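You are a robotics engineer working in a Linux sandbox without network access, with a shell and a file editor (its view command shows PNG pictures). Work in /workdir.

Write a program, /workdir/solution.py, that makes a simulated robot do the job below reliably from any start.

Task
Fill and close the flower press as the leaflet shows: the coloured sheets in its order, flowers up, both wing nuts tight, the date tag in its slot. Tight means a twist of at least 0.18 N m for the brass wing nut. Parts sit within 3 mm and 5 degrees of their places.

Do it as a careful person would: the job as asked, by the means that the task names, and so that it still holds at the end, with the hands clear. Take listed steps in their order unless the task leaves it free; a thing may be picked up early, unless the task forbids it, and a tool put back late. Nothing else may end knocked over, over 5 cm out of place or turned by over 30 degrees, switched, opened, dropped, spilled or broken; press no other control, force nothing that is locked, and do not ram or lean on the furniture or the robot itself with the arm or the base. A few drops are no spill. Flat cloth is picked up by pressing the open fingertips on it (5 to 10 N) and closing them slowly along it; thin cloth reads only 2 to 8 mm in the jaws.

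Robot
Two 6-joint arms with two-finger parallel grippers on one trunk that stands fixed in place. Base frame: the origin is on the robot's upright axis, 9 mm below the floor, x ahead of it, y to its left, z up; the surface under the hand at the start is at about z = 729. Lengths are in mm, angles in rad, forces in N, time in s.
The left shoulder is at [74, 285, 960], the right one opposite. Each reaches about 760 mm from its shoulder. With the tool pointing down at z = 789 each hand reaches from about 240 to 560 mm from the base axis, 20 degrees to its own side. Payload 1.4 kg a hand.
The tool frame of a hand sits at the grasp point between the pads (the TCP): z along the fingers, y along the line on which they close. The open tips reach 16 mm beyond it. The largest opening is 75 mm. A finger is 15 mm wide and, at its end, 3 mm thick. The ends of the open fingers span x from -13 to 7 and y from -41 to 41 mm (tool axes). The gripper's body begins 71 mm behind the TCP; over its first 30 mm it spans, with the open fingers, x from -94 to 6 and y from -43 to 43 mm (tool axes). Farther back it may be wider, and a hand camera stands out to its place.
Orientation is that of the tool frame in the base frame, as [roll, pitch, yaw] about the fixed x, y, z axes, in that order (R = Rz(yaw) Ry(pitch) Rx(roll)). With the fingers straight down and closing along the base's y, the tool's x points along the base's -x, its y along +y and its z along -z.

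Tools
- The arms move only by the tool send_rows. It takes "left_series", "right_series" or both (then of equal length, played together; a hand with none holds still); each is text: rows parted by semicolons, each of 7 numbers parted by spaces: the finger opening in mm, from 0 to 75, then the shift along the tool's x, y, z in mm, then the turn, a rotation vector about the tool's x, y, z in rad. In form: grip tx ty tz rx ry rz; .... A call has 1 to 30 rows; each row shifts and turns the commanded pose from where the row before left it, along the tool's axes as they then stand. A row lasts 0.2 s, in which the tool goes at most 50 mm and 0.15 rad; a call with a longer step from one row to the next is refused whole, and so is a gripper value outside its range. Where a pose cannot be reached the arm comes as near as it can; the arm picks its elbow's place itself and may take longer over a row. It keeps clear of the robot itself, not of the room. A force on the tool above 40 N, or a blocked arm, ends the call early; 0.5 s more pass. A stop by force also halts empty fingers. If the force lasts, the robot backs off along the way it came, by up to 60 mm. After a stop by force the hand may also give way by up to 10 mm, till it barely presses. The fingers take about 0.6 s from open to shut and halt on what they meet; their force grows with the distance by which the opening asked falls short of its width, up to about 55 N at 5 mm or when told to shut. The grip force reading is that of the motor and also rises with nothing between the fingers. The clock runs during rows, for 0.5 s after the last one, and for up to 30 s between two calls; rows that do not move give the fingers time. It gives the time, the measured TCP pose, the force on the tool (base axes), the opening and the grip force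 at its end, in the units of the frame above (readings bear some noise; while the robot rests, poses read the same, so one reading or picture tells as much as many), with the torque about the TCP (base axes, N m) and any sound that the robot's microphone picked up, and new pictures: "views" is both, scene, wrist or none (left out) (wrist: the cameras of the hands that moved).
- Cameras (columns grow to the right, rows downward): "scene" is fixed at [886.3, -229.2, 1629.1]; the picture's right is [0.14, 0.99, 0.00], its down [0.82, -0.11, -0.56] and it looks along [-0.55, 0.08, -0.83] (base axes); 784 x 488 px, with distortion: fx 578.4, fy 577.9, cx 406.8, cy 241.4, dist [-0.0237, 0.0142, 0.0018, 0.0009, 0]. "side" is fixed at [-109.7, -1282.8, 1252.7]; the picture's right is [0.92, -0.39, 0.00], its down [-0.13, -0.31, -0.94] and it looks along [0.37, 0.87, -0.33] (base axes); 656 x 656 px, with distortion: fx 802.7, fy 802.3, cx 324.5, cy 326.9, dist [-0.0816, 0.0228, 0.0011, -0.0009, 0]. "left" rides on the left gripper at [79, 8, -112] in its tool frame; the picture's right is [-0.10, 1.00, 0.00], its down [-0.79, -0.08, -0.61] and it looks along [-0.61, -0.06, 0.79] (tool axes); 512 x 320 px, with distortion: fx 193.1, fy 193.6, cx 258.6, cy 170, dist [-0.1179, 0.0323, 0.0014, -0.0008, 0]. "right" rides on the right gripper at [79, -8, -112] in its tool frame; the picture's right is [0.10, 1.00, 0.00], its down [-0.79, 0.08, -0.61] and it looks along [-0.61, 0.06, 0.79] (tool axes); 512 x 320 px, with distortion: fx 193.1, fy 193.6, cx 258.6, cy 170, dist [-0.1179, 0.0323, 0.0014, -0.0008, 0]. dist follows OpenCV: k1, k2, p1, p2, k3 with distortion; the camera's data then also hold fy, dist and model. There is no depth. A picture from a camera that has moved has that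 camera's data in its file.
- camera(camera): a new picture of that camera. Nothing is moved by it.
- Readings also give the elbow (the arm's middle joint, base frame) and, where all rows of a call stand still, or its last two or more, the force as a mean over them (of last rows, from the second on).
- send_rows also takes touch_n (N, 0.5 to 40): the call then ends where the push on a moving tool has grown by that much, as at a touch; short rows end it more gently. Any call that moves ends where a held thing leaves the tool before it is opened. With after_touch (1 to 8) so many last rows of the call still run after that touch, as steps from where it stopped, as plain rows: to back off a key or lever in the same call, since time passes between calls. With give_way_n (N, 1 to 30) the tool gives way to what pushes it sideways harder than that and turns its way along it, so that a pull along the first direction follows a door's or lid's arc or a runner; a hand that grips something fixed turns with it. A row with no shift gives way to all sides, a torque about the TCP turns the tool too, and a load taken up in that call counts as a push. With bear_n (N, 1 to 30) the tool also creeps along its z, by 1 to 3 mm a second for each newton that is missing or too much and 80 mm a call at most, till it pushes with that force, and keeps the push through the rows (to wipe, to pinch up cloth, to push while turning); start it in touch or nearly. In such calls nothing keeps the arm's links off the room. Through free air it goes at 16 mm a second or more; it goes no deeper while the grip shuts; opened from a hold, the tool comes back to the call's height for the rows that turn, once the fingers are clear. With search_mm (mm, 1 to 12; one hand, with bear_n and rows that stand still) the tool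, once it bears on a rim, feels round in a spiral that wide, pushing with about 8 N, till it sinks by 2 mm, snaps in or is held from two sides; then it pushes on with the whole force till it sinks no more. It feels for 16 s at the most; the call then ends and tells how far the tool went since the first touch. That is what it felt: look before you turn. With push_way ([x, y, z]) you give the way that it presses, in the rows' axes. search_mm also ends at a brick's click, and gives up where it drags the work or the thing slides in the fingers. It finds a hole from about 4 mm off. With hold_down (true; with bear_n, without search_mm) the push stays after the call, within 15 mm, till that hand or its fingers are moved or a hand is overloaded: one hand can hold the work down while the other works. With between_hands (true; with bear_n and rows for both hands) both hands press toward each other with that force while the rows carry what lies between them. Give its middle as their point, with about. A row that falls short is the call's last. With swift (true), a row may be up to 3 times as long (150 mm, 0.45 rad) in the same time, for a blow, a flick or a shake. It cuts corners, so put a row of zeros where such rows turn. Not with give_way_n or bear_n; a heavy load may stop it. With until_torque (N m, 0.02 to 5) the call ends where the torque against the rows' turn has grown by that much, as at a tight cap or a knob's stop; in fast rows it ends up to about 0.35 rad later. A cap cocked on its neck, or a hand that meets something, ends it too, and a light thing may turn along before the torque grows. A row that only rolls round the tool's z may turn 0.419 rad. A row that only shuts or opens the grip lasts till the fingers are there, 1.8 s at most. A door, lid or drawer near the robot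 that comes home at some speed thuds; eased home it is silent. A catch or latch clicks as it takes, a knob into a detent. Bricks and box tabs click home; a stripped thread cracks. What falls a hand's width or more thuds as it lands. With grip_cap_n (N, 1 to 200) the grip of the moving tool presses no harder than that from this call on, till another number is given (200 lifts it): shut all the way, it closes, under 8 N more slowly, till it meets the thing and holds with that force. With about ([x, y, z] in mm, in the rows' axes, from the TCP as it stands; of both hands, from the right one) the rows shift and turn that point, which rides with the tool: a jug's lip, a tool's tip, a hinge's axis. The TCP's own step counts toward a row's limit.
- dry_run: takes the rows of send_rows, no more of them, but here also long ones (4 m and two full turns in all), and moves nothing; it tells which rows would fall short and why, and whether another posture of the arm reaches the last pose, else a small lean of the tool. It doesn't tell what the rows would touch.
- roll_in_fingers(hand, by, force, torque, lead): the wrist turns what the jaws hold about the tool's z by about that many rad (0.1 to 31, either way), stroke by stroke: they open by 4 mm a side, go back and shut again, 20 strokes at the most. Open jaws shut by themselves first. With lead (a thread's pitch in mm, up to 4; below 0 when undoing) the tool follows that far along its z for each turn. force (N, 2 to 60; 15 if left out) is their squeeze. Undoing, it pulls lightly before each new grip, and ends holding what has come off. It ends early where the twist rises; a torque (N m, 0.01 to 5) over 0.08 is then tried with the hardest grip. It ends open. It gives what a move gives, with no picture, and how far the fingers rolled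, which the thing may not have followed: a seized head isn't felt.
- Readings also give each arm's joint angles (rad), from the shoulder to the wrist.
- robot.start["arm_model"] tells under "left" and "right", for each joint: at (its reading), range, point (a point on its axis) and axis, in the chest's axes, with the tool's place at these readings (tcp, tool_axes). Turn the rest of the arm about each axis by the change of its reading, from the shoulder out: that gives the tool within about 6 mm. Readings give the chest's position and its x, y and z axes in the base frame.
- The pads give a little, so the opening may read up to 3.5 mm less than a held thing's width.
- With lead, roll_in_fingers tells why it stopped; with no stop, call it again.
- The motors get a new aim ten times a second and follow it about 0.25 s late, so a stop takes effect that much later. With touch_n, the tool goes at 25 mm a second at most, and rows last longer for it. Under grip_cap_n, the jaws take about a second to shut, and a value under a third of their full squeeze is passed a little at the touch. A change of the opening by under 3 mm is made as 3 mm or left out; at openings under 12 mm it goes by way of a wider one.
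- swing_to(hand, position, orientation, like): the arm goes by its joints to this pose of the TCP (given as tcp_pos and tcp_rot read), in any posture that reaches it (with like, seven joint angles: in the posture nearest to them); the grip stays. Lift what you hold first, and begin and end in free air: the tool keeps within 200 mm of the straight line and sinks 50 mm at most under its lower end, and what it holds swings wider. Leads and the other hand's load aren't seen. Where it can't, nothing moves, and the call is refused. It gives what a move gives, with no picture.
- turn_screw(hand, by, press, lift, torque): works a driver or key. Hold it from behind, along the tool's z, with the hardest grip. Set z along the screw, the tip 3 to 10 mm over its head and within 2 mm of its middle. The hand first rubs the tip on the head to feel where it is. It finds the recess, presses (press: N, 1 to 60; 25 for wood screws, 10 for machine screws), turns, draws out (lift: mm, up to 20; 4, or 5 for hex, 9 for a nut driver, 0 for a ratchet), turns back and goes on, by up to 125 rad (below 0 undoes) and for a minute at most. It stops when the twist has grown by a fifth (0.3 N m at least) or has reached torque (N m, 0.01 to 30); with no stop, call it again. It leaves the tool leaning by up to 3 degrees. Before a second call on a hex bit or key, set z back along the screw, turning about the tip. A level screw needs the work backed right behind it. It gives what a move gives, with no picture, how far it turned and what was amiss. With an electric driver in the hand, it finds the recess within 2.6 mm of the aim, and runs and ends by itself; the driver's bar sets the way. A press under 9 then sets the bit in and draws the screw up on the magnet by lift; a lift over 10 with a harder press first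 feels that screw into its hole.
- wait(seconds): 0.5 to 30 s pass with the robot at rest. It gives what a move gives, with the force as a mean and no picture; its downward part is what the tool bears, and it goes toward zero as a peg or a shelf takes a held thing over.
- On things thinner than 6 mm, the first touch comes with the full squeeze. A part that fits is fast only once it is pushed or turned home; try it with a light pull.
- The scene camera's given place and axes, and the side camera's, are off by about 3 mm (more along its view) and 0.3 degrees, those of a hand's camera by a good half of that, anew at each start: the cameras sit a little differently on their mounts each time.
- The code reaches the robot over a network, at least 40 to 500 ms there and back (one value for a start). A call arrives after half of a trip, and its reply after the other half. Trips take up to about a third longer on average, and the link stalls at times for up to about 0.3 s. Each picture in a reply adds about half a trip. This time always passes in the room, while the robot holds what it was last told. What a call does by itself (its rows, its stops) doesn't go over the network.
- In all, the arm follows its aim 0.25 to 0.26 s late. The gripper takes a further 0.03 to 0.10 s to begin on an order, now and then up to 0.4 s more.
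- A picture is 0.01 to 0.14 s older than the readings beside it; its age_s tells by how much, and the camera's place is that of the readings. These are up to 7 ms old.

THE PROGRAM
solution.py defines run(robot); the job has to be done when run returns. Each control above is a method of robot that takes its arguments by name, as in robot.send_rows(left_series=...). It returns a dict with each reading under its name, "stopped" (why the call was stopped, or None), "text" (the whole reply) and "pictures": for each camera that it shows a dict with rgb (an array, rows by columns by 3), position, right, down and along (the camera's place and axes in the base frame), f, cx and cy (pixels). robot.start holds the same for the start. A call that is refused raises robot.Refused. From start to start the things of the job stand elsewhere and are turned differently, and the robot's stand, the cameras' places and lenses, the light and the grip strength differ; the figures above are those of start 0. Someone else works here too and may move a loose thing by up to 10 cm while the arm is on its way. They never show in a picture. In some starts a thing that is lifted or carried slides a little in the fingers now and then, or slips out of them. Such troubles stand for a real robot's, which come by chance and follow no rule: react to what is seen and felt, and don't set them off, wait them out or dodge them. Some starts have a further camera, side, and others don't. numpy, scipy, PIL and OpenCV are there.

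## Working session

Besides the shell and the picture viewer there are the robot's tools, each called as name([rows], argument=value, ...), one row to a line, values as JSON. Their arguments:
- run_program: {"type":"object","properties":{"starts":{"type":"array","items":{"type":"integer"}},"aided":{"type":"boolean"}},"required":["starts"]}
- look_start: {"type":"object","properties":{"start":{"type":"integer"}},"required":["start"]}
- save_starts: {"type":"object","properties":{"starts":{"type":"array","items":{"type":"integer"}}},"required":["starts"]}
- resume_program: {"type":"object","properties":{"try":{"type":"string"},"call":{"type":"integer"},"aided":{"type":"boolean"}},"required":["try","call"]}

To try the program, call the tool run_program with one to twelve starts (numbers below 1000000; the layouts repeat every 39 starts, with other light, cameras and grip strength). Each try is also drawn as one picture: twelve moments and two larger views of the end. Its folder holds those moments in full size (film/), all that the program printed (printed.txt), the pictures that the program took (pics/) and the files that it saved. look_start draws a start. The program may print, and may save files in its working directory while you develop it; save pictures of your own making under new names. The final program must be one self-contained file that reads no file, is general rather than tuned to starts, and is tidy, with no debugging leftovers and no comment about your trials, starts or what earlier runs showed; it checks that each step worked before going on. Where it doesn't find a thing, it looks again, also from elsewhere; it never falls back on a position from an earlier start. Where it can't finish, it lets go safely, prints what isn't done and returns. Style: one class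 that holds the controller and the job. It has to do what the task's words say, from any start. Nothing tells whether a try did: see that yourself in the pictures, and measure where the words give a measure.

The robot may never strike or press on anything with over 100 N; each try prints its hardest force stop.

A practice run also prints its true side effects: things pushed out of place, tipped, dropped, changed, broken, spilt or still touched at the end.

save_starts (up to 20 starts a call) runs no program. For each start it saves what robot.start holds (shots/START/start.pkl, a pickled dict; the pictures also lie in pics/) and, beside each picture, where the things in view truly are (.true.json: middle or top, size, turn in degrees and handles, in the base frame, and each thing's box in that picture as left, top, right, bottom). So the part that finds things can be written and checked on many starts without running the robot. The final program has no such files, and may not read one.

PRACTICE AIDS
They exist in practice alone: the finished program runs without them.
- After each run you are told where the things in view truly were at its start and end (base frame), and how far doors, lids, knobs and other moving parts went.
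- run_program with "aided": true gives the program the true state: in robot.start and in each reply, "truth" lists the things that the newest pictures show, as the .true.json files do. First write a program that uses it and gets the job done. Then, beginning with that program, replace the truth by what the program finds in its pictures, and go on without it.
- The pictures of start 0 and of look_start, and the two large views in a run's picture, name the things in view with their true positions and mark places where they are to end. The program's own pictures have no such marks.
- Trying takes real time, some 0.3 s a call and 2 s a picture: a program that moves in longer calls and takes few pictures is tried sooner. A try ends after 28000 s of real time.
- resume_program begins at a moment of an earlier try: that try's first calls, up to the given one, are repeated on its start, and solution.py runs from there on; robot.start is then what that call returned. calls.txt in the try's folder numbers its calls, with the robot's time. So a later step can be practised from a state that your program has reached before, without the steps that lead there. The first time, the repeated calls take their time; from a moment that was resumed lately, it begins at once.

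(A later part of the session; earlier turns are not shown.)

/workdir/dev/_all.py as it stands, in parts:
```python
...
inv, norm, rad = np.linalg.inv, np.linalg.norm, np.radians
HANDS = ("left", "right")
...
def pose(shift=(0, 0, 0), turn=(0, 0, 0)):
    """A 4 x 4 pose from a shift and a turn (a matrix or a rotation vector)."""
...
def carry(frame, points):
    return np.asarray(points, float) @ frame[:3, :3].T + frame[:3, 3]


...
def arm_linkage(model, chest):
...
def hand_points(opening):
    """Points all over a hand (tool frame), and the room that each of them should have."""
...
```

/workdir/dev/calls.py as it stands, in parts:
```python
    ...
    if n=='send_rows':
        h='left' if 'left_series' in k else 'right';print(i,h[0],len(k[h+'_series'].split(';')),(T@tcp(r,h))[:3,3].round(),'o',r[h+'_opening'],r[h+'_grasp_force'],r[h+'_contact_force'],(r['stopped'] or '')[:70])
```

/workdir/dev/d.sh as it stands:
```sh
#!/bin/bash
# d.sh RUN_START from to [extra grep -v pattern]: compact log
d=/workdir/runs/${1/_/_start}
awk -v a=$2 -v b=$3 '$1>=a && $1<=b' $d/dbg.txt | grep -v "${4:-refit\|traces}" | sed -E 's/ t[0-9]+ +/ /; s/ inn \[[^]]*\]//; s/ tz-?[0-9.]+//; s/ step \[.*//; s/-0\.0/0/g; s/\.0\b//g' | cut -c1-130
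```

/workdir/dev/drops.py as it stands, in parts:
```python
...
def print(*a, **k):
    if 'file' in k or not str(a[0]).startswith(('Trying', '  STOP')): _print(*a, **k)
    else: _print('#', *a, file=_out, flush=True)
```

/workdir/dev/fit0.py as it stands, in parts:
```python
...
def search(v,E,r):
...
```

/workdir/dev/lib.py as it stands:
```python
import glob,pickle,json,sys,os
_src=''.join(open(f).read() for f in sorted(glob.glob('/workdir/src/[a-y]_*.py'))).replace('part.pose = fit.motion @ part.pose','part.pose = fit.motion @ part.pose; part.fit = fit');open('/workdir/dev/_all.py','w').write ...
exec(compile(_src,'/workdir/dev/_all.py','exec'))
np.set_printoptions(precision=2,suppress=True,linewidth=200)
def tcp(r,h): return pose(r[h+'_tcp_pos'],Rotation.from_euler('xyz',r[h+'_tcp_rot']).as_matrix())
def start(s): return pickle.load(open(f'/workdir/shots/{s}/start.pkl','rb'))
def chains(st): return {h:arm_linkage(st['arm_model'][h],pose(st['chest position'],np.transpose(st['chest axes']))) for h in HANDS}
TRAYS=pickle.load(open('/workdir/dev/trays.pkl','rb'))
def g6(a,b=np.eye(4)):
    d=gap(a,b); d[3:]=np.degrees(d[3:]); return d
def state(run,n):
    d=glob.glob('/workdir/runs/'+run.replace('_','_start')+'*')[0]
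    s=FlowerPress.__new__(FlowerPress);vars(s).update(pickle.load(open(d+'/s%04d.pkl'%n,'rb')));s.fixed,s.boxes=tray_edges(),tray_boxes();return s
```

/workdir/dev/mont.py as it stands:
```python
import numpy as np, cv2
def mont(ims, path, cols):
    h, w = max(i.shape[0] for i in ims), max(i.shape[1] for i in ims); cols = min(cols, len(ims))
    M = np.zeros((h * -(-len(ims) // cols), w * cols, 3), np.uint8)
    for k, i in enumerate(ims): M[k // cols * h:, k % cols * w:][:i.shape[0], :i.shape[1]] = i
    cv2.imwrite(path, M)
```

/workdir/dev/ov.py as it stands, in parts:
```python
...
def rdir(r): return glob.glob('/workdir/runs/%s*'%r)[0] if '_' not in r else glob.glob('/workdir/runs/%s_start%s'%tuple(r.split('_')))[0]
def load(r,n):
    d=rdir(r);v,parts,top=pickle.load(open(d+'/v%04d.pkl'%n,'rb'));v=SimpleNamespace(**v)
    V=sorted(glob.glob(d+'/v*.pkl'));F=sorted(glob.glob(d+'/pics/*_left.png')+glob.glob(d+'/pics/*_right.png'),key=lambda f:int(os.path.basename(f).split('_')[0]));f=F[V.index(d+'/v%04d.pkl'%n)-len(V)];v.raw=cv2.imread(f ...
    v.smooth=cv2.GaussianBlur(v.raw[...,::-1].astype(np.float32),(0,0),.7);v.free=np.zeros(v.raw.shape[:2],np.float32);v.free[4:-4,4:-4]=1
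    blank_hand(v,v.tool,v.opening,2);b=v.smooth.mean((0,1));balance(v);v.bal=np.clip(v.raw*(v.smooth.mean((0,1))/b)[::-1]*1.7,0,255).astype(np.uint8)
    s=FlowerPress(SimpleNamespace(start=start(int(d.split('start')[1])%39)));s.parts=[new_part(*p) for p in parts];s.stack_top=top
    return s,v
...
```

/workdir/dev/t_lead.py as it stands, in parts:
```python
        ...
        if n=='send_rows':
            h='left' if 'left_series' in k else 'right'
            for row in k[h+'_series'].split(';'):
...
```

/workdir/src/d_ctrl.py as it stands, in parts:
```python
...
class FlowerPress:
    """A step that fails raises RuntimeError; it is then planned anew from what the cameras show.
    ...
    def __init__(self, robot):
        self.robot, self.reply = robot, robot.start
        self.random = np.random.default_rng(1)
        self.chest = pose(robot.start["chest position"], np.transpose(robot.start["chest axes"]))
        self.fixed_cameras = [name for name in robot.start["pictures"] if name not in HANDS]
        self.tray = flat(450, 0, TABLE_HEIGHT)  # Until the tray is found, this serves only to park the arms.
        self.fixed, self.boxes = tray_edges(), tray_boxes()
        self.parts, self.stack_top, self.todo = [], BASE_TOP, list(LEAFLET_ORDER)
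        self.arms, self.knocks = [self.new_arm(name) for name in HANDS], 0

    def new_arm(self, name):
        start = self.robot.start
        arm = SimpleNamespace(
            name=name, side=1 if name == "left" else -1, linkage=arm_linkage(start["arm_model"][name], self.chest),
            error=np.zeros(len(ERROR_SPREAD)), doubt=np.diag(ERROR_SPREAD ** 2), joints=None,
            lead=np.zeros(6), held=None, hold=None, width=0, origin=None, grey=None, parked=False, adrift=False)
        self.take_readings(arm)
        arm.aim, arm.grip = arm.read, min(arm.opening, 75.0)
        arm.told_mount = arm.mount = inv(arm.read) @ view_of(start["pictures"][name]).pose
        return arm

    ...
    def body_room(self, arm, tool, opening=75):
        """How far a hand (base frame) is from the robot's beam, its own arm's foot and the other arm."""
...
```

run_program(starts=[5078,5049,5050,5060,5061,5062,5063,5064])

```text
start 5078: the program ran to its end; ended at 1744 s after 929 calls; force stops 0; side effects: none; picture: runs/049_start5078/film.png
truly, at the start (base frame, mm): corrugated spacer middle [282.0, 185.0, 747.0], turned -86.0 degrees; daisy blotter sheet middle [495.0, -291.0, 746.0], turned -86.0 degrees; corrugated spacer middle [372.0, 191.0, 747.0], turned -86.0 degrees; violet blotter sheet middle [315.0, -304.0, 746.0], turned -86.0 degrees; corrugated spacer middle [462.0, 198.0, 747.0], turned -86.0 degrees; poppy blotter sheet middle [585.0, -285.0, 746.0], turned -86.0 degrees; corrugated spacer middle [551.0, 204.0, 747.0], turned -86.0 degrees; fern blotter sheet middle [405.0, -297.0, 746.0], turned -86.0 degrees; corrugated spacer middle [506.0, -45.0, 747.0], turned -86.0 degrees; flower press top middle [588.0, -39.0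, 751.0], turned -86.0 degrees; brass washer middle [305.0, -4.0, 745.0], turned -86.0 degrees; brass washer middle [312.0, -113.0, 745.0], turned -86.0 degrees; date tag middle [309.0, -58.0, 760.0], turned -86.0 degrees; brass wing nut middle [455.0, 84.0, 742.0], turned 2.0 degrees; brass wing nut middle [233.0, -135.0, 730.0], turned 52.0 degrees; flower press base middle [421.0, -51.0, 772.0], turned -86.0 degrees
truly, at the end (base frame, mm): corrugated spacer middle [422.0, -50.0, 751.0], turned -86.0 degrees; daisy blotter sheet middle [422.0, -51.0, 754.0], turned -86.0 degrees; corrugated spacer middle [422.0, -51.0, 757.0], turned -86.0 degrees; violet blotter sheet middle [421.0, -51.0, 759.0], turned -86.0 degrees; corrugated spacer middle [421.0, -50.0, 762.0], turned -86.0 degrees; poppy blotter sheet middle [423.0, -51.0, 765.0], turned -86.0 degrees; corrugated spacer middle [422.0, -50.0, 774.0], turned -86.0 degrees; fern blotter sheet middle [422.0, -50.0, 771.0], turned -86.0 degrees; corrugated spacer middle [422.0, -51.0, 768.0], turned 94.0 degrees; flower press top middle [422.0, -50.0, 782.0], turned -86.0 degrees; brass washer middle [417.0, 28.0, 790.0], turned -80.0 degrees; brass washer middle [428.0, -128.0, 790.0], turned -79.0 degrees; date tag middle [422.0, -49.0, 804.0], turned -86.0 degrees; brass wing nut middle [417.0, 28.0, 799.0], turned -67.0 degrees; brass wing nut middle [427.0, -128.0, 799.0], turned -161.0 degrees; badge press lever middle [307.0, 488.0, 1073.0], turned to -0.0 degrees (shut 0.0, open 70.0)
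truly, parts that move: badge press lever turns from 0 (shut) to 70 (open) degrees: -0 at the start, -0 to -0 on the way, -0 at the end; badge press ram slides from 0 (shut) to 52 (open) mm: -0 at the start, -0 to -0 on the way, -0 at the end
calls 929 real 2916 s, of it robot 2842 s

start 5049: the program ran to its end; ended at 1496 s after 797 calls; force stops 0; side effects: none; picture: runs/049_start5049/film.png
truly, at the start (base frame, mm): corrugated spacer middle [311.0, 187.0, 735.0], turned -83.0 degrees; daisy blotter sheet middle [548.0, -277.0, 734.0], turned -83.0 degrees; corrugated spacer middle [400.0, 198.0, 735.0], turned -83.0 degrees; violet blotter sheet middle [370.0, -299.0, 734.0], turned -83.0 degrees; corrugated spacer middle [489.0, 209.0, 735.0], turned -83.0 degrees; poppy blotter sheet middle [638.0, -267.0, 734.0], turned -83.0 degrees; corrugated spacer middle [579.0, 220.0, 735.0], turned -83.0 degrees; fern blotter sheet middle [459.0, -288.0, 734.0], turned -83.0 degrees; corrugated spacer middle [547.0, -31.0, 735.0], turned -83.0 degrees; flower press top middle [628.0, -21.0, 739.0], turned -83.0 degrees; brass washer middle [344.0, 0.0, 733.0], turned -83.0 degrees; brass washer middle [357.0, -109.0, 733.0], turned -83.0 degrees; date tag middle [350.0, -55.0, 748.0], turned -83.0 degrees; brass wing nut middle [383.0, 10.0, 730.0], turned 45.0 degrees; brass wing nut middle [287.0, -14.0, 730.0], turned -170.0 degrees; flower press base middle [462.0, -41.0, 760.0], turned -83.0 degrees
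truly, at the end (base frame, mm): corrugated spacer middle [463.0, -41.0, 739.0], turned -84.0 degrees; daisy blotter sheet middle [462.0, -41.0, 742.0], turned -83.0 degrees; corrugated spacer middle [463.0, -41.0, 745.0], turned -83.0 degrees; violet blotter sheet middle [463.0, -40.0, 748.0], turned -83.0 degrees; corrugated spacer middle [462.0, -41.0, 751.0], turned -83.0 degrees; poppy blotter sheet middle [463.0, -40.0, 754.0], turned -83.0 degrees; corrugated spacer middle [463.0, -40.0, 763.0], turned -83.0 degrees; fern blotter sheet middle [462.0, -41.0, 760.0], turned -83.0 degrees; corrugated spacer middle [463.0, -41.0, 757.0], turned -84.0 degrees; flower press top middle [462.0, -41.0, 771.0], turned -83.0 degrees; brass washer middle [454.0, 37.0, 778.0], turned -52.0 degrees; brass washer middle [471.0, -118.0, 778.0], turned -46.0 degrees; date tag middle [462.0, -40.0, 793.0], turned -83.0 degrees; brass wing nut middle [453.0, 37.0, 787.0], turned 11.0 degrees; brass wing nut middle [471.0, -118.0, 787.0], turned 176.0 degrees; badge press lever middle [319.0, 491.0, 1061.0], turned to -0.0 degrees (shut 0.0, open 70.0)
truly, parts that move: badge press lever turns from 0 (shut) to 70 (open) degrees: -0 at the start, -0 to -0 on the way, -0 at the end; badge press ram slides from 0 (shut) to 52 (open) mm: -0 at the start, -0 to -0 on the way, -0 at the end
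calls 797 real 2550 s, of it robot 2500 s

start 5050: the program ran to its end; ended at 1760 s after 923 calls; force stops 0; side effects: none; picture: runs/049_start5050/film.png
truly, at the start (base frame, mm): corrugated spacer middle [345.0, 115.0, 744.0], turned -89.0 degrees; daisy blotter sheet middle [536.0, -371.0, 743.0], turned -89.0 degrees; corrugated spacer middle [435.0, 117.0, 744.0], turned -89.0 degrees; violet blotter sheet middle [356.0, -375.0, 743.0], turned -89.0 degrees; corrugated spacer middle [525.0, 119.0, 744.0], turned -89.0 degrees; poppy blotter sheet middle [626.0, -369.0, 743.0], turned -89.0 degrees; corrugated spacer middle [615.0, 121.0, 744.0], turned -89.0 degrees; fern blotter sheet middle [446.0, -373.0, 743.0], turned -89.0 degrees; corrugated spacer middle [559.0, -126.0, 744.0], turned -89.0 degrees; flower press top middle [641.0, -124.0, 748.0], turned -89.0 degrees; brass washer middle [360.0, -75.0, 743.0], turned -89.0 degrees; brass washer middle [362.0, -185.0, 743.0], turned -89.0 degrees; date tag middle [361.0, -130.0, 757.0], turned -89.0 degrees; brass wing nut middle [403.0, -153.0, 740.0], turned -102.0 degrees; brass wing nut middle [280.0, -266.0, 731.0], turned 140.0 degrees; flower press base middle [474.0, -128.0, 769.0], turned -89.0 degrees
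truly, at the end (base frame, mm): corrugated spacer middle [474.0, -127.0, 748.0], turned -89.0 degrees; daisy blotter sheet middle [474.0, -128.0, 751.0], turned -89.0 degrees; corrugated spacer middle [474.0, -126.0, 754.0], turned -88.0 degrees; violet blotter sheet middle [474.0, -127.0, 757.0], turned -89.0 degrees; corrugated spacer middle [475.0, -126.0, 760.0], turned -89.0 degrees; poppy blotter sheet middle [474.0, -127.0, 763.0], turned -89.0 degrees; corrugated spacer middle [474.0, -127.0, 772.0], turned -89.0 degrees; fern blotter sheet middle [473.0, -128.0, 769.0], turned -89.0 degrees; corrugated spacer middle [474.0, -127.0, 766.0], turned -89.0 degrees; flower press top middle [474.0, -127.0, 780.0], turned -89.0 degrees; brass washer middle [472.0, -49.0, 787.0], turned -80.0 degrees; brass washer middle [476.0, -205.0, 787.0], turned -82.0 degrees; date tag middle [474.0, -128.0, 802.0], turned -89.0 degrees; brass wing nut middle [472.0, -49.0, 796.0], turned -130.0 degrees; brass wing nut middle [476.0, -205.0, 796.0], turned 114.0 degrees; badge press lever middle [384.0, 416.0, 1070.0], turned to -0.0 degrees (shut 0.0, open 70.0)
truly, parts that move: badge press lever turns from 0 (shut) to 70 (open) degrees: -0 at the start, -0 to -0 on the way, -0 at the end; badge press ram slides from 0 (shut) to 52 (open) mm: -0 at the start, -0 to -0 on the way, -0 at the end
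calls 923 real 2925 s, of it robot 2860 s

start 5060: the program ran to its end; ended at 1763 s after 930 calls; force stops 0; side effects: none; picture: runs/049_start5060/film.png
truly, at the start (base frame, mm): corrugated spacer middle [315.0, 204.0, 737.0], turned -84.0 degrees; daisy blotter sheet middle [546.0, -264.0, 736.0], turned -84.0 degrees; corrugated spacer middle [405.0, 213.0, 737.0], turned -84.0 degrees; violet blotter sheet middle [367.0, -283.0, 736.0], turned -84.0 degrees; corrugated spacer middle [494.0, 223.0, 737.0], turned -84.0 degrees; poppy blotter sheet middle [636.0, -255.0, 736.0], turned -84.0 degrees; corrugated spacer middle [584.0, 233.0, 737.0], turned -84.0 degrees; fern blotter sheet middle [457.0, -274.0, 736.0], turned -84.0 degrees; corrugated spacer middle [548.0, -18.0, 737.0], turned -84.0 degrees; flower press top middle [630.0, -9.0, 741.0], turned -84.0 degrees; brass washer middle [345.0, 16.0, 735.0], turned -84.0 degrees; brass washer middle [357.0, -93.0, 735.0], turned -84.0 degrees; date tag middle [351.0, -39.0, 750.0], turned -84.0 degrees; brass wing nut middle [551.0, -132.0, 732.0], turned 20.0 degrees; brass wing nut middle [286.0, -197.0, 721.0], turned 116.0 degrees; flower press base middle [464.0, -27.0, 762.0], turned -84.0 degrees
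truly, at the end (base frame, mm): corrugated spacer middle [464.0, -27.0, 741.0], turned -83.0 degrees; daisy blotter sheet middle [464.0, -27.0, 744.0], turned -83.0 degrees; corrugated spacer middle [464.0, -27.0, 747.0], turned -83.0 degrees; violet blotter sheet middle [464.0, -27.0, 750.0], turned -83.0 degrees; corrugated spacer middle [464.0, -27.0, 753.0], turned -84.0 degrees; poppy blotter sheet middle [464.0, -26.0, 756.0], turned -84.0 degrees; corrugated spacer middle [464.0, -26.0, 764.0], turned -84.0 degrees; fern blotter sheet middle [464.0, -26.0, 761.0], turned -84.0 degrees; corrugated spacer middle [464.0, -26.0, 758.0], turned -84.0 degrees; flower press top middle [464.0, -27.0, 772.0], turned -84.0 degrees; brass washer middle [456.0, 51.0, 780.0], turned -24.0 degrees; brass washer middle [473.0, -104.0, 780.0], turned -84.0 degrees; date tag middle [465.0, -27.0, 794.0], turned -84.0 degrees; brass wing nut middle [455.0, 51.0, 789.0], turned 21.0 degrees; brass wing nut middle [472.0, -104.0, 789.0], turned 144.0 degrees; badge press lever middle [328.0, 507.0, 1063.0], turned to -0.0 degrees (shut 0.0, open 70.0)
truly, parts that move: badge press lever turns from 0 (shut) to 70 (open) degrees: -0 at the start, -0 to -0 on the way, -0 at the end; badge press ram slides from 0 (shut) to 52 (open) mm: -0 at the start, -0 to -0 on the way, -0 at the end
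calls 930 real 2803 s, of it robot 2721 s

start 5061: the program ran to its end; ended at 475 s after 302 calls; force stops 0; side effects: none; picture: runs/049_start5061/film.png
truly, at the start (base frame, mm): corrugated spacer middle [243.0, 159.0, 750.0], turned -94.0 degrees; daisy blotter sheet middle [388.0, -342.0, 749.0], turned -94.0 degrees; corrugated spacer middle [333.0, 153.0, 750.0], turned -94.0 degrees; violet blotter sheet middle [208.0, -329.0, 749.0], turned -94.0 degrees; corrugated spacer middle [423.0, 146.0, 750.0], turned -94.0 degrees; poppy blotter sheet middle [477.0, -349.0, 749.0], turned -94.0 degrees; corrugated spacer middle [512.0, 140.0, 750.0], turned -94.0 degrees; fern blotter sheet middle [298.0, -336.0, 749.0], turned -94.0 degrees; corrugated spacer middle [433.0, -100.0, 750.0], turned -94.0 degrees; flower press top middle [515.0, -106.0, 754.0], turned -94.0 degrees; brass washer middle [240.0, -31.0, 749.0], turned -94.0 degrees; brass washer middle [232.0, -141.0, 749.0], turned -94.0 degrees; date tag middle [236.0, -86.0, 763.0], turned -94.0 degrees; brass wing nut middle [180.0, -210.0, 746.0], turned -33.0 degrees; brass wing nut middle [266.0, -92.0, 746.0], turned 171.0 degrees; flower press base middle [348.0, -94.0, 775.0], turned -94.0 degrees
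truly, at the end (base frame, mm): corrugated spacer middle [348.0, -93.0, 754.0], turned -94.0 degrees; daisy blotter sheet middle [348.0, -94.0, 757.0], turned -94.0 degrees; corrugated spacer middle [348.0, -93.0, 760.0], turned -94.0 degrees; violet blotter sheet middle [233.0, -332.0, 749.0], turned -94.0 degrees; corrugated spacer middle [423.0, 146.0, 750.0], turned -94.0 degrees; poppy blotter sheet middle [477.0, -349.0, 749.0], turned -94.0 degrees; corrugated spacer middle [512.0, 140.0, 750.0], turned -94.0 degrees; fern blotter sheet middle [298.0, -336.0, 749.0], turned -94.0 degrees; corrugated spacer middle [433.0, -100.0, 750.0], turned -94.0 degrees; flower press top middle [515.0, -106.0, 754.0], turned -94.0 degrees; brass washer middle [240.0, -31.0, 749.0], turned -94.0 degrees; brass washer middle [232.0, -141.0, 749.0], turned -94.0 degrees; date tag middle [236.0, -86.0, 763.0], turned -94.0 degrees; brass wing nut middle [180.0, -210.0, 746.0], turned -33.0 degrees; brass wing nut middle [266.0, -92.0, 746.0], turned 171.0 degrees; badge press lever middle [309.0, 455.0, 1076.0], turned to -0.0 degrees (shut 0.0, open 70.0)
truly, parts that move: badge press lever turns from 0 (shut) to 70 (open) degrees: -0 at the start, -0 to -0 on the way, -0 at the end
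Stopped: the right hand doesn't settle over the yellow sheet. Not done: yellow sheet, spacer, blue sheet, spacer, green sheet, spacer, top, washer, washer, nut, nut, tag.
calls 302 real 482 s, of it robot 464 s

start 5062: the program ran to its end; ended at 1907 s after 910 calls; force stops 0; side effects: none; picture: runs/049_start5062/film.png
truly, at the start (base frame, mm): corrugated spacer middle [365.0, 270.0, 748.0], turned -92.0 degrees; daisy blotter sheet middle [525.0, -227.0, 747.0], turned -92.0 degrees; corrugated spacer middle [455.0, 267.0, 748.0], turned -92.0 degrees; violet blotter sheet middle [345.0, -219.0, 747.0], turned -92.0 degrees; corrugated spacer middle [545.0, 263.0, 748.0], turned -92.0 degrees; poppy blotter sheet middle [615.0, -230.0, 747.0], turned -92.0 degrees; corrugated spacer middle [635.0, 259.0, 748.0], turned -92.0 degrees; fern blotter sheet middle [435.0, -223.0, 747.0], turned -92.0 degrees; corrugated spacer middle [563.0, 17.0, 748.0], turned -92.0 degrees; flower press top middle [645.0, 14.0, 752.0], turned -92.0 degrees; brass washer middle [367.0, 80.0, 747.0], turned -92.0 degrees; brass washer middle [363.0, -30.0, 747.0], turned -92.0 degrees; date tag middle [365.0, 25.0, 761.0], turned -92.0 degrees; brass wing nut middle [599.0, -111.0, 744.0], turned 3.0 degrees; brass wing nut middle [398.0, 133.0, 744.0], turned -51.0 degrees; badge press lever middle [422.0, 568.0, 1074.0], turned to -0.0 degrees (shut 0.0, open 70.0)
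truly, at the end (base frame, mm): corrugated spacer middle [478.0, 20.0, 752.0], turned -92.0 degrees; daisy blotter sheet middle [478.0, 20.0, 755.0], turned -92.0 degrees; corrugated spacer middle [478.0, 20.0, 758.0], turned -92.0 degrees; violet blotter sheet middle [478.0, 21.0, 761.0], turned -92.0 degrees; corrugated spacer middle [478.0, 21.0, 764.0], turned -92.0 degrees; poppy blotter sheet middle [478.0, 21.0, 767.0], turned -92.0 degrees; corrugated spacer middle [478.0, 21.0, 776.0], turned -92.0 degrees; fern blotter sheet middle [477.0, 20.0, 773.0], turned -92.0 degrees; corrugated spacer middle [478.0, 19.0, 770.0], turned -92.0 degrees; flower press top middle [478.0, 20.0, 784.0], turned -92.0 degrees; brass washer middle [481.0, 98.0, 791.0], turned -122.0 degrees; brass washer middle [474.0, -58.0, 791.0], turned -64.0 degrees; date tag middle [478.0, 20.0, 806.0], turned -92.0 degrees; brass wing nut middle [474.0, -58.0, 800.0], turned -15.0 degrees; brass wing nut middle [481.0, 98.0, 800.0], turned -75.0 degrees; badge press lever middle [422.0, 568.0, 1074.0], turned to -0.0 degrees (shut 0.0, open 70.0)
truly, parts that move: badge press lever turns from 0 (shut) to 70 (open) degrees: -0 at the start, -0 to -0 on the way, -0 at the end; badge press ram slides from 0 (shut) to 52 (open) mm: -0 at the start, -0 to -0 on the way, -0 at the end
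calls 910 real 3018 s, of it robot 2961 s

start 5063: the program ran to its end; ended at 1555 s after 782 calls; force stops 0; side effects: none; picture: runs/049_start5063/film.png
truly, at the start (base frame, mm): corrugated spacer middle [248.0, 170.0, 738.0], turned -96.0 degrees; daisy blotter sheet middle [371.0, -337.0, 737.0], turned -96.0 degrees; corrugated spacer middle [337.0, 160.0, 738.0], turned -96.0 degrees; violet blotter sheet middle [192.0, -316.0, 737.0], turned -96.0 degrees; corrugated spacer middle [426.0, 150.0, 738.0], turned -96.0 degrees; poppy blotter sheet middle [460.0, -347.0, 737.0], turned -96.0 degrees; corrugated spacer middle [516.0, 140.0, 738.0], turned -96.0 degrees; fern blotter sheet middle [282.0, -327.0, 737.0], turned -96.0 degrees; corrugated spacer middle [427.0, -97.0, 738.0], turned -96.0 degrees; flower press top middle [508.0, -106.0, 742.0], turned -96.0 degrees; brass washer middle [236.0, -20.0, 736.0], turned -96.0 degrees; brass washer middle [224.0, -129.0, 736.0], turned -96.0 degrees; date tag middle [230.0, -74.0, 751.0], turned -96.0 degrees; brass wing nut middle [194.0, 28.0, 733.0], turned -59.0 degrees; brass wing nut middle [173.0, 87.0, 724.0], turned -99.0 degrees; flower press base middle [342.0, -87.0, 763.0], turned -96.0 degrees
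truly, at the end (base frame, mm): corrugated spacer middle [342.0, -87.0, 742.0], turned -97.0 degrees; daisy blotter sheet middle [342.0, -86.0, 745.0], turned -97.0 degrees; corrugated spacer middle [342.0, -87.0, 748.0], turned -97.0 degrees; violet blotter sheet middle [342.0, -87.0, 751.0], turned -97.0 degrees; corrugated spacer middle [342.0, -86.0, 754.0], turned -97.0 degrees; poppy blotter sheet middle [342.0, -86.0, 757.0], turned -97.0 degrees; corrugated spacer middle [342.0, -86.0, 765.0], turned -97.0 degrees; fern blotter sheet middle [342.0, -86.0, 762.0], turned -97.0 degrees; corrugated spacer middle [341.0, -87.0, 759.0], turned -97.0 degrees; flower press top middle [342.0, -87.0, 773.0], turned -97.0 degrees; brass washer middle [351.0, -9.0, 781.0], turned -97.0 degrees; brass washer middle [333.0, -164.0, 781.0], turned -97.0 degrees; date tag middle [341.0, -86.0, 795.0], turned -97.0 degrees; brass wing nut middle [333.0, -164.0, 790.0], turned -106.0 degrees; brass wing nut middle [351.0, -9.0, 790.0], turned -110.0 degrees; badge press lever middle [326.0, 463.0, 1064.0], turned to -0.0 degrees (shut 0.0, open 70.0)
truly, parts that move: badge press lever turns from 0 (shut) to 70 (open) degrees: -0 at the start, -0 to -0 on the way, -0 at the end; badge press ram slides from 0 (shut) to 52 (open) mm: -0 at the start, -0 to -0 on the way, -0 at the end
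calls 782 real 2659 s, of it robot 2584 s

start 5064: the program ran to its end; ended at 1696 s after 899 calls; force stops 0; side effects: none; picture: runs/049_start5064/film.png
truly, at the start (base frame, mm): corrugated spacer middle [298.0, 210.0, 750.0], turned -88.0 degrees; daisy blotter sheet middle [494.0, -274.0, 749.0], turned -88.0 degrees; corrugated spacer middle [388.0, 213.0, 750.0], turned -88.0 degrees; violet blotter sheet middle [314.0, -280.0, 749.0], turned -88.0 degrees; corrugated spacer middle [478.0, 216.0, 750.0], turned -88.0 degrees; poppy blotter sheet middle [584.0, -271.0, 749.0], turned -88.0 degrees; corrugated spacer middle [568.0, 219.0, 750.0], turned -88.0 degrees; fern blotter sheet middle [404.0, -277.0, 749.0], turned -88.0 degrees; corrugated spacer middle [514.0, -28.0, 750.0], turned -88.0 degrees; flower press top middle [596.0, -25.0, 754.0], turned -88.0 degrees; brass washer middle [314.0, 20.0, 748.0], turned -88.0 degrees; brass washer middle [318.0, -90.0, 748.0], turned -88.0 degrees; date tag middle [316.0, -35.0, 763.0], turned -88.0 degrees; brass wing nut middle [645.0, 183.0, 734.0], turned 97.0 degrees; brass wing nut middle [248.0, -299.0, 736.0], turned 87.0 degrees; flower press base middle [429.0, -31.0, 775.0], turned -88.0 degrees
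truly, at the end (base frame, mm): corrugated spacer middle [428.0, -31.0, 754.0], turned -88.0 degrees; daisy blotter sheet middle [429.0, -30.0, 757.0], turned -88.0 degrees; corrugated spacer middle [428.0, -30.0, 760.0], turned -88.0 degrees; violet blotter sheet middle [429.0, -31.0, 763.0], turned -88.0 degrees; corrugated spacer middle [428.0, -31.0, 766.0], turned -88.0 degrees; poppy blotter sheet middle [428.0, -31.0, 769.0], turned -88.0 degrees; corrugated spacer middle [428.0, -30.0, 778.0], turned -88.0 degrees; fern blotter sheet middle [429.0, -30.0, 775.0], turned -88.0 degrees; corrugated spacer middle [428.0, -31.0, 772.0], turned 92.0 degrees; flower press top middle [428.0, -31.0, 786.0], turned -88.0 degrees; brass washer middle [425.0, 47.0, 793.0], turned -50.0 degrees; brass washer middle [430.0, -109.0, 793.0], turned -82.0 degrees; date tag middle [428.0, -31.0, 808.0], turned -88.0 degrees; brass wing nut middle [426.0, 47.0, 802.0], turned 108.0 degrees; brass wing nut middle [431.0, -109.0, 802.0], turned 23.0 degrees; badge press lever middle [333.0, 511.0, 1076.0], turned to -0.0 degrees (shut 0.0, open 70.0)
truly, parts that move: badge press lever turns from 0 (shut) to 70 (open) degrees: -0 at the start, -0 to -0 on the way, -0 at the end; badge press ram slides from 0 (shut) to 52 (open) mm: -0 at the start, -0 to -0 on the way, -0 at the end
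calls 899 real 2740 s, of it robot 2665 s
```

```bash
cd /workdir && grep -n "=====\|approach\|!!\|^#" runs/049_start5061/dbg.txt | cut -c1-150 | sed -n 7,40p; dev/d.sh 049_5061 105 160; cd dev; python3 - <<'E'
from ov import *
L=pickle.load(open(rdir('049_5061')+'/log.pkl','rb'))
for i,(n,k,r) in enumerate(L[:175]):
    if n=='swing_to': print(i,'swing',r if isinstance(r,str) else '')
    elif n=='send_rows' and 'out of reach' in r['text']: print(i,len(list(k.values())[0].split(';')),r['right_tcp_pos'],r['right_joint angles'],[l for l in r['text'].split('\n') if 'out of reach' in l][0][55:200])
E
```

```text
162:126 t276 ===== yellow sheet
163:126 t276 approach right yellow sheet [-105.3 -245.3 28.1 -5.9 -24.0 -0.0] 0 [30  0  0]
175:139 t306 ===== yellow sheet
183:147 t322 approach right yellow sheet [-97.6 -247.1 21.0 90.4 0.0 0.0] 66.0 
203:163 t340 !! approach the right hand doesn't settle over the yellow sheet
204:163 t340 !! advance the right hand doesn't settle over the yellow sheet
205:# Trying again: the right hand doesn't settle over the yellow sheet.
206:163 t340 ===== yellow sheet
207:163 t340 approach right yellow sheet [-97.5 -247.2 21.0 90.4 0.0 0.0] 66.0 
227:180 t356 !! approach the right hand doesn't settle over the yellow sheet
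228:180 t356 !! advance the right hand doesn't settle over the yellow sheet
229:# Trying again: the right hand doesn't settle over the yellow sheet.
230:180 t356 ===== yellow sheet
231:180 t356 approach right yellow sheet [-97.5 -245.6 21.4 90.4 -12.0 0.0] 66.0 
251:197 t372 !! approach the right hand doesn't settle over the yellow sheet
252:197 t372 !! advance the right hand doesn't settle over the yellow sheet
253:# Trying again: the right hand doesn't settle over the yellow sheet.
254:197 t372 ===== yellow sheet
255:197 t372 approach right yellow sheet [-97.5 -248.4 22.1 90.3 12.0 0.0] 66.0 
275:214 t388 !! approach the right hand doesn't settle over the yellow sheet
276:214 t388 !! advance the right hand doesn't settle over the yellow sheet
277:# Trying again: the right hand doesn't settle over the yellow sheet.
278:214 t388 ===== yellow sheet
279:214 t388 approach right yellow sheet [-97.5 -245.6 21.4 90.3 -12.0 0.0] 66.0 
299:231 t403 !! approach the right hand doesn't settle over the yellow sheet
300:231 t403 !! advance the right hand doesn't settle over the yellow sheet
301:# Trying again: the right hand doesn't settle over the yellow sheet.
302:231 t403 ===== yellow sheet
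303:231 t403 approach right yellow sheet [-97.5 -248.4 22.1 90.3 12.0 0.0] 66.0 
323:248 t419 !! approach the right hand doesn't settle over the yellow sheet
324:248 t419 !! advance the right hand doesn't settle over the yellow sheet
325:# Trying again: the right hand doesn't settle over the yellow sheet.
326:248 t419 ===== yellow sheet
327:248 t419 approach right yellow sheet [-97.5 -248.3 22.1 90.3 12.0 0.0] 66.0 
105 grip 0 51.8 6.3
106 look l [-33.8 247.7 21.9 -90 11.9 0.1] n177 0.97 o51.8 F [-2.1 0.2 1.5]
106 shift [0 0 20]
108 look l [-33.1 247.4 39.2 -90.1 12 0] n200 0.93 o51.8 F [0.8 0.4 -2.1]
108 insert [0 2.2 86.4 -90 12 0]
112 look l [0.6 2.3 101.9 -89.8 12.4 -0.4] n221 1.00 o51.8 F [0.6 0.4 1.2]
114 look l [1.9 0.9 89.4 -90 12.3 -0.1] n218 0.99 o51.8 F [-4.7 5.4 -0.4]
116 look l [-0.9 4.5 90.7 -89.6 11.8 0.2] n213 0.99 o51.8 F [-2.2 2.2 1.3]
118 look l [-1.1 2.9 90.3 -89.5 12 0] n216 0.98 o51.8 F [-0.8 -0.3 1.1]
120 look l [0.1 2.8 90.3 -89.8 12 0] n217 0.98 o51.8 F [-0.7 -0.4 1.3]
120 sink spacer 8.5 [0.2 0.1 4.5 0 0.1 4.2]
120 shift [0 0 -13]
122 look l [0.3 2.8 78.3 -89.8 12.2 -0.1] n203 1.00 o51.8 F [-0.3 0.9 2.1]
122 sunk True [0.4 0.2 -7.6 0.2 0.2 -7.7] F [-0.3 0.9 2.1]
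122 shift [0 0 -39.9]
123 pre-open [-0.7 2.9 36.5 -90 12 -0.1] F [-4.5 5.5 0.5] T [0.03 0.01 0.03]
124 grip 66 65.9 0
124 shift [0 0 20]
126 look l [-0.7 3.5 49 -89.9 11.7 0.1] n230 0.80 o65.9 F [0.1 0.2 -2.2]
126 seated True [-0.5 0.2 19.8 0 0 0]
126 ===== yellow sheet
126 approach right yellow sheet [-105.3 -245.3 28.1 -5.9 -24 0] 0 [30  0  0]
132 look r [-104.5 -245.6 52.5 -5.8 -24.1 0.7] n298 0.98 o0 F [-1.4 1.4 1.2]
134 look r [-105.1 -245.4 39 -6.1 -24.2 0.1] n267 0.99 o0 F [-1.2 0.1 1.5]
134 shift [0 0 -13.9]
135 shift [24 0 0]
137 look r [-88 -246.4 29.2 -5.8 -26.2 -0.1] n188 0.85 o0 F [-3.1 -0.6 4.5]
137 shift [12.7 0 0]
138 shift [0 0 25]
139 ===== yellow sheet
139 find yellow sheet
143 look r [-89.1 -243.9 94.6 0 -0.2 -0.4] n262 0.88 o75.1 F [-0.6 1 1.2]
147 look r [-99.2 -217 90.3 -89.9 24.7 -0.6] n235 0.83 o75.1 F [-0.1 1.6 0.7]
147 recognise True yellow sheet [-97.6 -246.3 10 0 0 0.4] tilt 0
147 approach right yellow sheet [-97.6 -247.1 21 90.4 0 0] 66 
151 look r [-113.1 -228.6 123.5 0.8 -0.9 12.4] n288 0.92 o65.9 F [1.4 0.8 0.9]
153 look r [-113.1 -228.6 123.5 0.8 -0.9 12.4] n290 0.92 o65.9 F [0.4 0.5 0.8]
155 look r [-113.1 -228.6 123.5 0.8 -0.9 12.4] n289 0.92 o65.9 F [0.7 1.2 0.9]
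157 look r [-113.1 -228.6 123.5 0.8 -0.9 12.3] n287 0.92 o65.9 F [1.4 1.3 0.5]
159 look r [-113.1 -228.6 123.5 0.8 -0.9 12.3] n290 0.93 o65.9 F [0.6 0.7 0.3]
149 23 [216.3, -314.1, 861.4] [0.086, -0.087, 0.0, 2.426, 0.876, 1.791, 0.213] an: row 12 (row 12: the arm would meet the robot's body; short by 1.0 mm and 0.052 rad)
150 26 [217.1, -314.7, 861.0] [0.082, -0.087, 0.0, 2.426, 0.871, 1.787, 0.195] an: row 1 (row 1: the arm would meet the robot's body; short by 2.0 mm and 0.105 rad)
152 21 [217.1, -314.7, 861.0] [0.082, -0.087, 0.0, 2.426, 0.871, 1.787, 0.195] an: row 1 (row 1: the arm would meet the robot's body; short by 7.0 mm and 0.122 rad)
154 22 [217.1, -314.7, 861.0] [0.082, -0.087, 0.0, 2.426, 0.871, 1.787, 0.195] an: row 1 (row 1: the arm would meet the robot's body; short by 6.0 mm and 0.105 rad)
156 22 [217.1, -314.7, 861.0] [0.082, -0.087, 0.0, 2.426, 0.871, 1.787, 0.195] an: row 1 (row 1: the arm would meet the robot's body; short by 6.0 mm and 0.105 rad)
158 21 [217.1, -314.7, 861.0] [0.082, -0.087, 0.0, 2.426, 0.871, 1.787, 0.195] an: row 1 (row 1: the arm would meet the robot's body; short by 7.0 mm and 0.122 rad)
160 21 [217.1, -314.7, 861.0] [0.082, -0.087, 0.0, 2.426, 0.871, 1.787, 0.195] an: row 1 (row 1: the arm would meet the robot's body; short by 7.0 mm and 0.122 rad)
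162 21 [217.1, -314.7, 861.0] [0.082, -0.087, 0.0, 2.426, 0.871, 1.787, 0.195] an: row 1 (row 1: the arm would meet the robot's body; short by 7.0 mm and 0.122 rad)
165 swing it found no way there; nothing moved
166 12 [217.1, -314.7, 861.0] [0.082, -0.087, 0.0, 2.426, 0.871, 1.787, 0.195] an: row 1 (row 1: the arm would meet the robot's body; short by 4.0 mm and 0.14 rad)
167 26 [217.1, -314.7, 861.0] [0.082, -0.087, 0.0, 2.426, 0.871, 1.787, 0.195] an: row 1 (row 1: the arm would meet the robot's body; short by 2.0 mm and 0.105 rad)
169 21 [217.1, -314.7, 861.0] [0.082, -0.087, 0.0, 2.426, 0.871, 1.787, 0.195] an: row 1 (row 1: the arm would meet the robot's body; short by 7.0 mm and 0.122 rad)
171 21 [217.1, -314.7, 861.0] [0.082, -0.087, 0.0, 2.426, 0.871, 1.787, 0.195] an: row 1 (row 1: the arm would meet the robot's body; short by 6.0 mm and 0.122 rad)
173 21 [217.1, -314.7, 861.0] [0.082, -0.087, 0.0, 2.426, 0.871, 1.787, 0.195] an: row 1 (row 1: the arm would meet the robot's body; short by 7.0 mm and 0.122 rad)
```

```bash
cd /workdir/dev && cat > t_body.py <<'E'
from ov import *
import re
ok=[]
for d in sorted(glob.glob('/workdir/runs/0*')):
    if not os.path.exists(d+'/log.pkl'): continue
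    try: L=pickle.load(open(d+'/log.pkl','rb'))
    except Exception: continue
    st=L[0][2]
    if 'arm_model' not in st: continue
    s=FlowerPress.__new__(FlowerPress);s.chest=pose(st["chest position"],np.transpose(st["chest axes"]))
    s.arms=[SimpleNamespace(name=h,linkage=arm_linkage(st['arm_model'][h],s.chest)) for h in HANDS];seen=set()
    for i,(n,k,r) in enumerate(L):
        if n!='send_rows' or isinstance(r,str): continue
        h='left' if 'left_series' in k else 'right';a=s.arms[HANDS.index(h)];T=tcp(r,h)
        hit='meet' in r['text']
        if T[0,3]>330 and not hit: continue
        P=hand_points(round(r[h+'_opening']))[0];l=carry(T,P)-a.linkage.points[0];c=norm(l[:,:2],axis=1);m=c.argmin()
        x=(os.path.basename(d).replace('start',''),i,h[0],'room %.0f'%s.body_room(a,T,r[h+'_opening']),'col',round(c[m]),'at',l[m].round(),P[m].round(),np.round(r[h+'_joint angles'],2)[[0,1,3,4,5,6]])
        if hit:
            key=tuple((T[:3,3]/5).round())
            if key not in seen: print(*x,re.search(r'meet (.*?);',r['text'])[1][-9:])
            seen.add(key)
        elif T[2,3]<1000: ok.append(x)
print()
for x in sorted(ok,key=lambda x:x[5])[:24:3]:print(*x)
E
python3 t_body.py
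```

```text
Traceback (most recent call last):
  File "/workdir/dev/t_body.py", line 8, in <module>
    st=L[0][2]
       ~~~~^^^
IndexError: tuple index out of range
```

```bash
cd /workdir/dev && sed -i "s/^    st=L\[0\]\[2\]/    if len(L[0])<3: continue\n    st=L[0][2]/" t_body.py && python3 t_body.py; sed -n '/^def arm_linkage/,$p' ../src/a_geom.py
```

```text
008_8 30 r room 6 col 184 at [126. 133. -95.] [  7. -58. -65.] [0.65 0.3  2.48 0.31 1.62 1.32] ot's body
008_8 39 r room 2 col 166 at [150.  71.  34.] [ 102.   22. -138.] [ 0.96  0.19  2.32  0.58  1.62 -0.73] ot's body
014_46 36 r room 86 col 372 at [207. 308.  28.] [ 102.   22. -138.] [ 1.07  0.93  1.    0.97  1.39 -0.43] other arm
014_46 37 r room 85 col 370 at [206. 307.  30.] [ 102.   22. -138.] [ 1.07  0.93  1.    0.98  1.39 -0.43] other arm
015_46 617 l room 14 col 62 at [ 51. -34.  52.] [  7. -60. -55.] [ 1.08 -0.34  2.47  1.24  1.86 -0.84] ot's body
015_46 682 l room -22 col 26 at [ 23. -11. 113.] [ 102.  -22. -104.] [ 0.91 -0.15  2.41  1.22  1.94 -0.08] ot's body
021_72 24 r room 12 col 60 at [60.  4. 32.] [ 102.   22. -104.] [ 0.   -0.08  2.47  0.77  1.57 -0.12] ot's body
023_48 24 l room -0 col 168 at [151. -74.   7.] [ 102.  -22. -138.] [ 0.93  0.29  2.32  0.5   1.58 -0.69] ot's body
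023_69 26 r room 10 col 130 at [124.  40. -63.] [  8. -46. -71.] [0.13 0.4  2.44 0.67 1.31 0.7 ] ot's body
023_72 25 r room 12 col 60 at [60.  4. 32.] [ 102.   22. -104.] [-0.   -0.08  2.47  0.76  1.57 -0.12] ot's body
027_50 175 r room -6 col 468 at [134. 448.  77.] [  -5.  -38. -240.] [1.18 1.17 0.8  0.92 2.07 1.03] ot's body
032_147 103 r room 11 col 59 at [59. -5. 36.] [ 102.   22. -104.] [-0.17 -0.09  2.46  0.79  1.57 -0.12] ot's body
033_186 114 r room 16 col 64 at [ 62. -15.  25.] [ 102.  -22. -104.] [-0.2  -0.06  2.48  0.73  1.57  0.13] ot's body
035_207 25 l room 5 col 141 at [140.  -9. -41.] [ 102.  -22. -104.] [ 0.67  0.06  2.55  0.42  1.38 -0.84] ot's body
035_209 290 l room 19 col 307 at [ 229. -205.   -7.] [ 102.  -22. -104.] [ 1.09  0.62  1.73  0.8   1.58 -0.96] ot's body
036_212 23 l room 5 col 125 at [108. -63. -47.] [  7. -56. -65.] [ 0.56 -0.03  2.61  0.53  1.52 -0.94] ot's body
036_212 36 l room 11 col 59 at [ 57. -16.  63.] [ 102.  -22. -138.] [ 0.22 -0.12  2.48  0.74  1.53 -0.13] ot's body
036_212 37 l room 12 col 60 at [ 57. -18.  63.] [ 102.  -22. -138.] [ 0.22 -0.12  2.48  0.74  1.53 -0.12] ot's body
036_218 470 r room 11 col 59 at [58.  9. 71.] [ 102.  -22. -138.] [ 0.15 -0.16  2.47  0.78  1.57  0.15] ot's body
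038_267 24 r room 15 col 63 at [63. -9. 42.] [ 102.  -16. -104.] [-0.04 -0.1   2.44  0.82  1.57  0.07] ot's body
049_5061 149 r room 10 col 58 at [58.  0. 51.] [ 102.  -22. -104.] [ 0.09 -0.09  2.43  0.88  1.79  0.21] ot's body
049_5061 186 r room 12 col 60 at [60. -3. 51.] [ 102.  -16. -104.] [ 0.09 -0.09  2.43  0.87  1.79  0.15] ot's body
049_5063 131 r room 17 col 65 at [64. -5. 29.] [ 102.   11. -104.] [-0.13 -0.06  2.47  0.75  1.54 -0.06] ot's body
049_5064 40 r room 15 col 63 at [ 62. -11.  41.] [ 102.  -22. -104.] [-0.06 -0.09  2.44  0.81  1.57  0.1 ] ot's body

049_5061 164 r room 11 col 59 at [59. -2. 51.] [ 102.  -22. -104.] [ 0.08 -0.09  2.43  0.87  1.79  0.2 ]
049_5061 215 r room 12 col 60 at [60. -3. 51.] [ 102.  -16. -104.] [ 0.09 -0.09  2.43  0.87  1.79  0.15]
049_5061 266 r room 12 col 60 at [60. -3. 51.] [ 102.  -16. -104.] [ 0.09 -0.09  2.43  0.87  1.79  0.15]
049_5063 130 r room 14 col 62 at [62. -4. 32.] [ 102.   11. -104.] [-0.13 -0.05  2.46  0.77  1.54 -0.06]
032_1021 319 l room 11 col 78 at [ 74. -25. -12.] [ 102.  -22. -138.] [ 0.62 -0.21  2.68  0.25  1.41 -0.34]
023_69 22 r room 16 col 85 at [ 77.  35. -40.] [ 102.   22. -104.] [ 0.31  0.25  2.5   0.41  1.57 -0.09]
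037_228 16 r room 9 col 91 at [ 91.  -1. -47.] [ 102.    0. -104.] [-0.    0.3   2.48  0.39  1.57 -0.01]
049_5063 120 r room 36 col 95 at [95. -7. -3.] [ 102.   11. -104.] [-0.13  0.49  2.31  0.76  1.56 -0.04]
def arm_linkage(model, chest):
    keep = [i for i, axis in enumerate(model["axis"]) if norm(axis) > 0.5]
    axes = np.array(model["axis"], float)[keep] @ chest[:3, :3].T
    tool = pose(model["tcp"], Rotation.from_matrix(np.transpose(model["tool_axes"])).as_matrix())
    return SimpleNamespace(
        keep=keep, axes=axes / norm(axes, axis=1)[:, None], tool=chest @ tool,
        points=carry(chest, np.array(model["point"])[keep]),
        at=np.array(model["at"])[keep], limits=np.array(model["range"])[keep])


def forward(linkage, joints):
    """The tool's pose and the arm's Jacobian at these joint angles."""
    frame, axes, points = np.eye(4), [], []
    for axis, point, angle in zip(linkage.axes, linkage.points, joints - linkage.at):
        axes.append(frame[:3, :3] @ axis)
        points.append(carry(frame, point))
        turn = cv2.Rodrigues(axis * angle)[0]
        frame = frame @ pose(point - turn @ point, turn)
    frame = frame @ linkage.tool
    return frame, np.c_[np.cross(axes, frame[:3, 3] - points), axes].T


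def joints_for(linkage, goal):
    """Joint angles of the elbow-up posture at a tool pose (base frame); out of reach, the arm is
    straight. The three middle axes are parallel and the last two meet in the wrist."""
    axes, points = linkage.axes, linkage.points
    spin = lambda k, angle: cv2.Rodrigues(axes[k] * angle)[0]
    angle = lambda k, a, b: np.arctan2(np.linalg.det([axes[k], a, b]), a @ b - (a @ axes[k]) * (b @ axes[k]))
    whole = goal @ inv(linkage.tool)
    wrist = points[5] + axes[5] * ((points[4] - points[5]) @ axes[5])
    out = carry(whole, wrist) - points[0]
    heading = angle(0, wrist - points[0], out)
    out, turn = spin(0, -heading) @ out + points[0], spin(0, -heading) @ whole[:3, :3]
    aside = np.arcsin(np.clip(axes[1] @ turn @ axes[5], -1, 1)) - np.arcsin(axes[1] @ axes[5])
    aside *= np.sign(np.linalg.det([axes[4], axes[5], axes[1]]))
    pitch = angle(1, spin(4, aside) @ axes[5], turn @ axes[5])
    roll = angle(5, axes[4], spin(4, -aside) @ spin(1, -pitch) @ turn @ axes[4])
    links = np.array([points[2] - points[1], points[3] - points[2],
                      out - spin(1, pitch) @ (wrist - points[3]) - points[1]])
    upper, fore, span = links - np.outer(links @ axes[1], axes[1])
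    bent = angle(1, upper, fore)
    cosine = (span @ span - upper @ upper - fore @ fore) / (2 * norm(upper) * norm(fore))
    elbow = np.sign(bent) * np.arccos(np.clip(cosine, -1, 1)) - bent
    shoulder = angle(1, upper + spin(1, elbow) @ fore, span)
    middle = np.array([shoulder, elbow, pitch - shoulder - elbow]) * np.sign(axes[1:4] @ axes[1])
    return wrap(linkage.at + np.r_[heading, middle, aside, roll])
```

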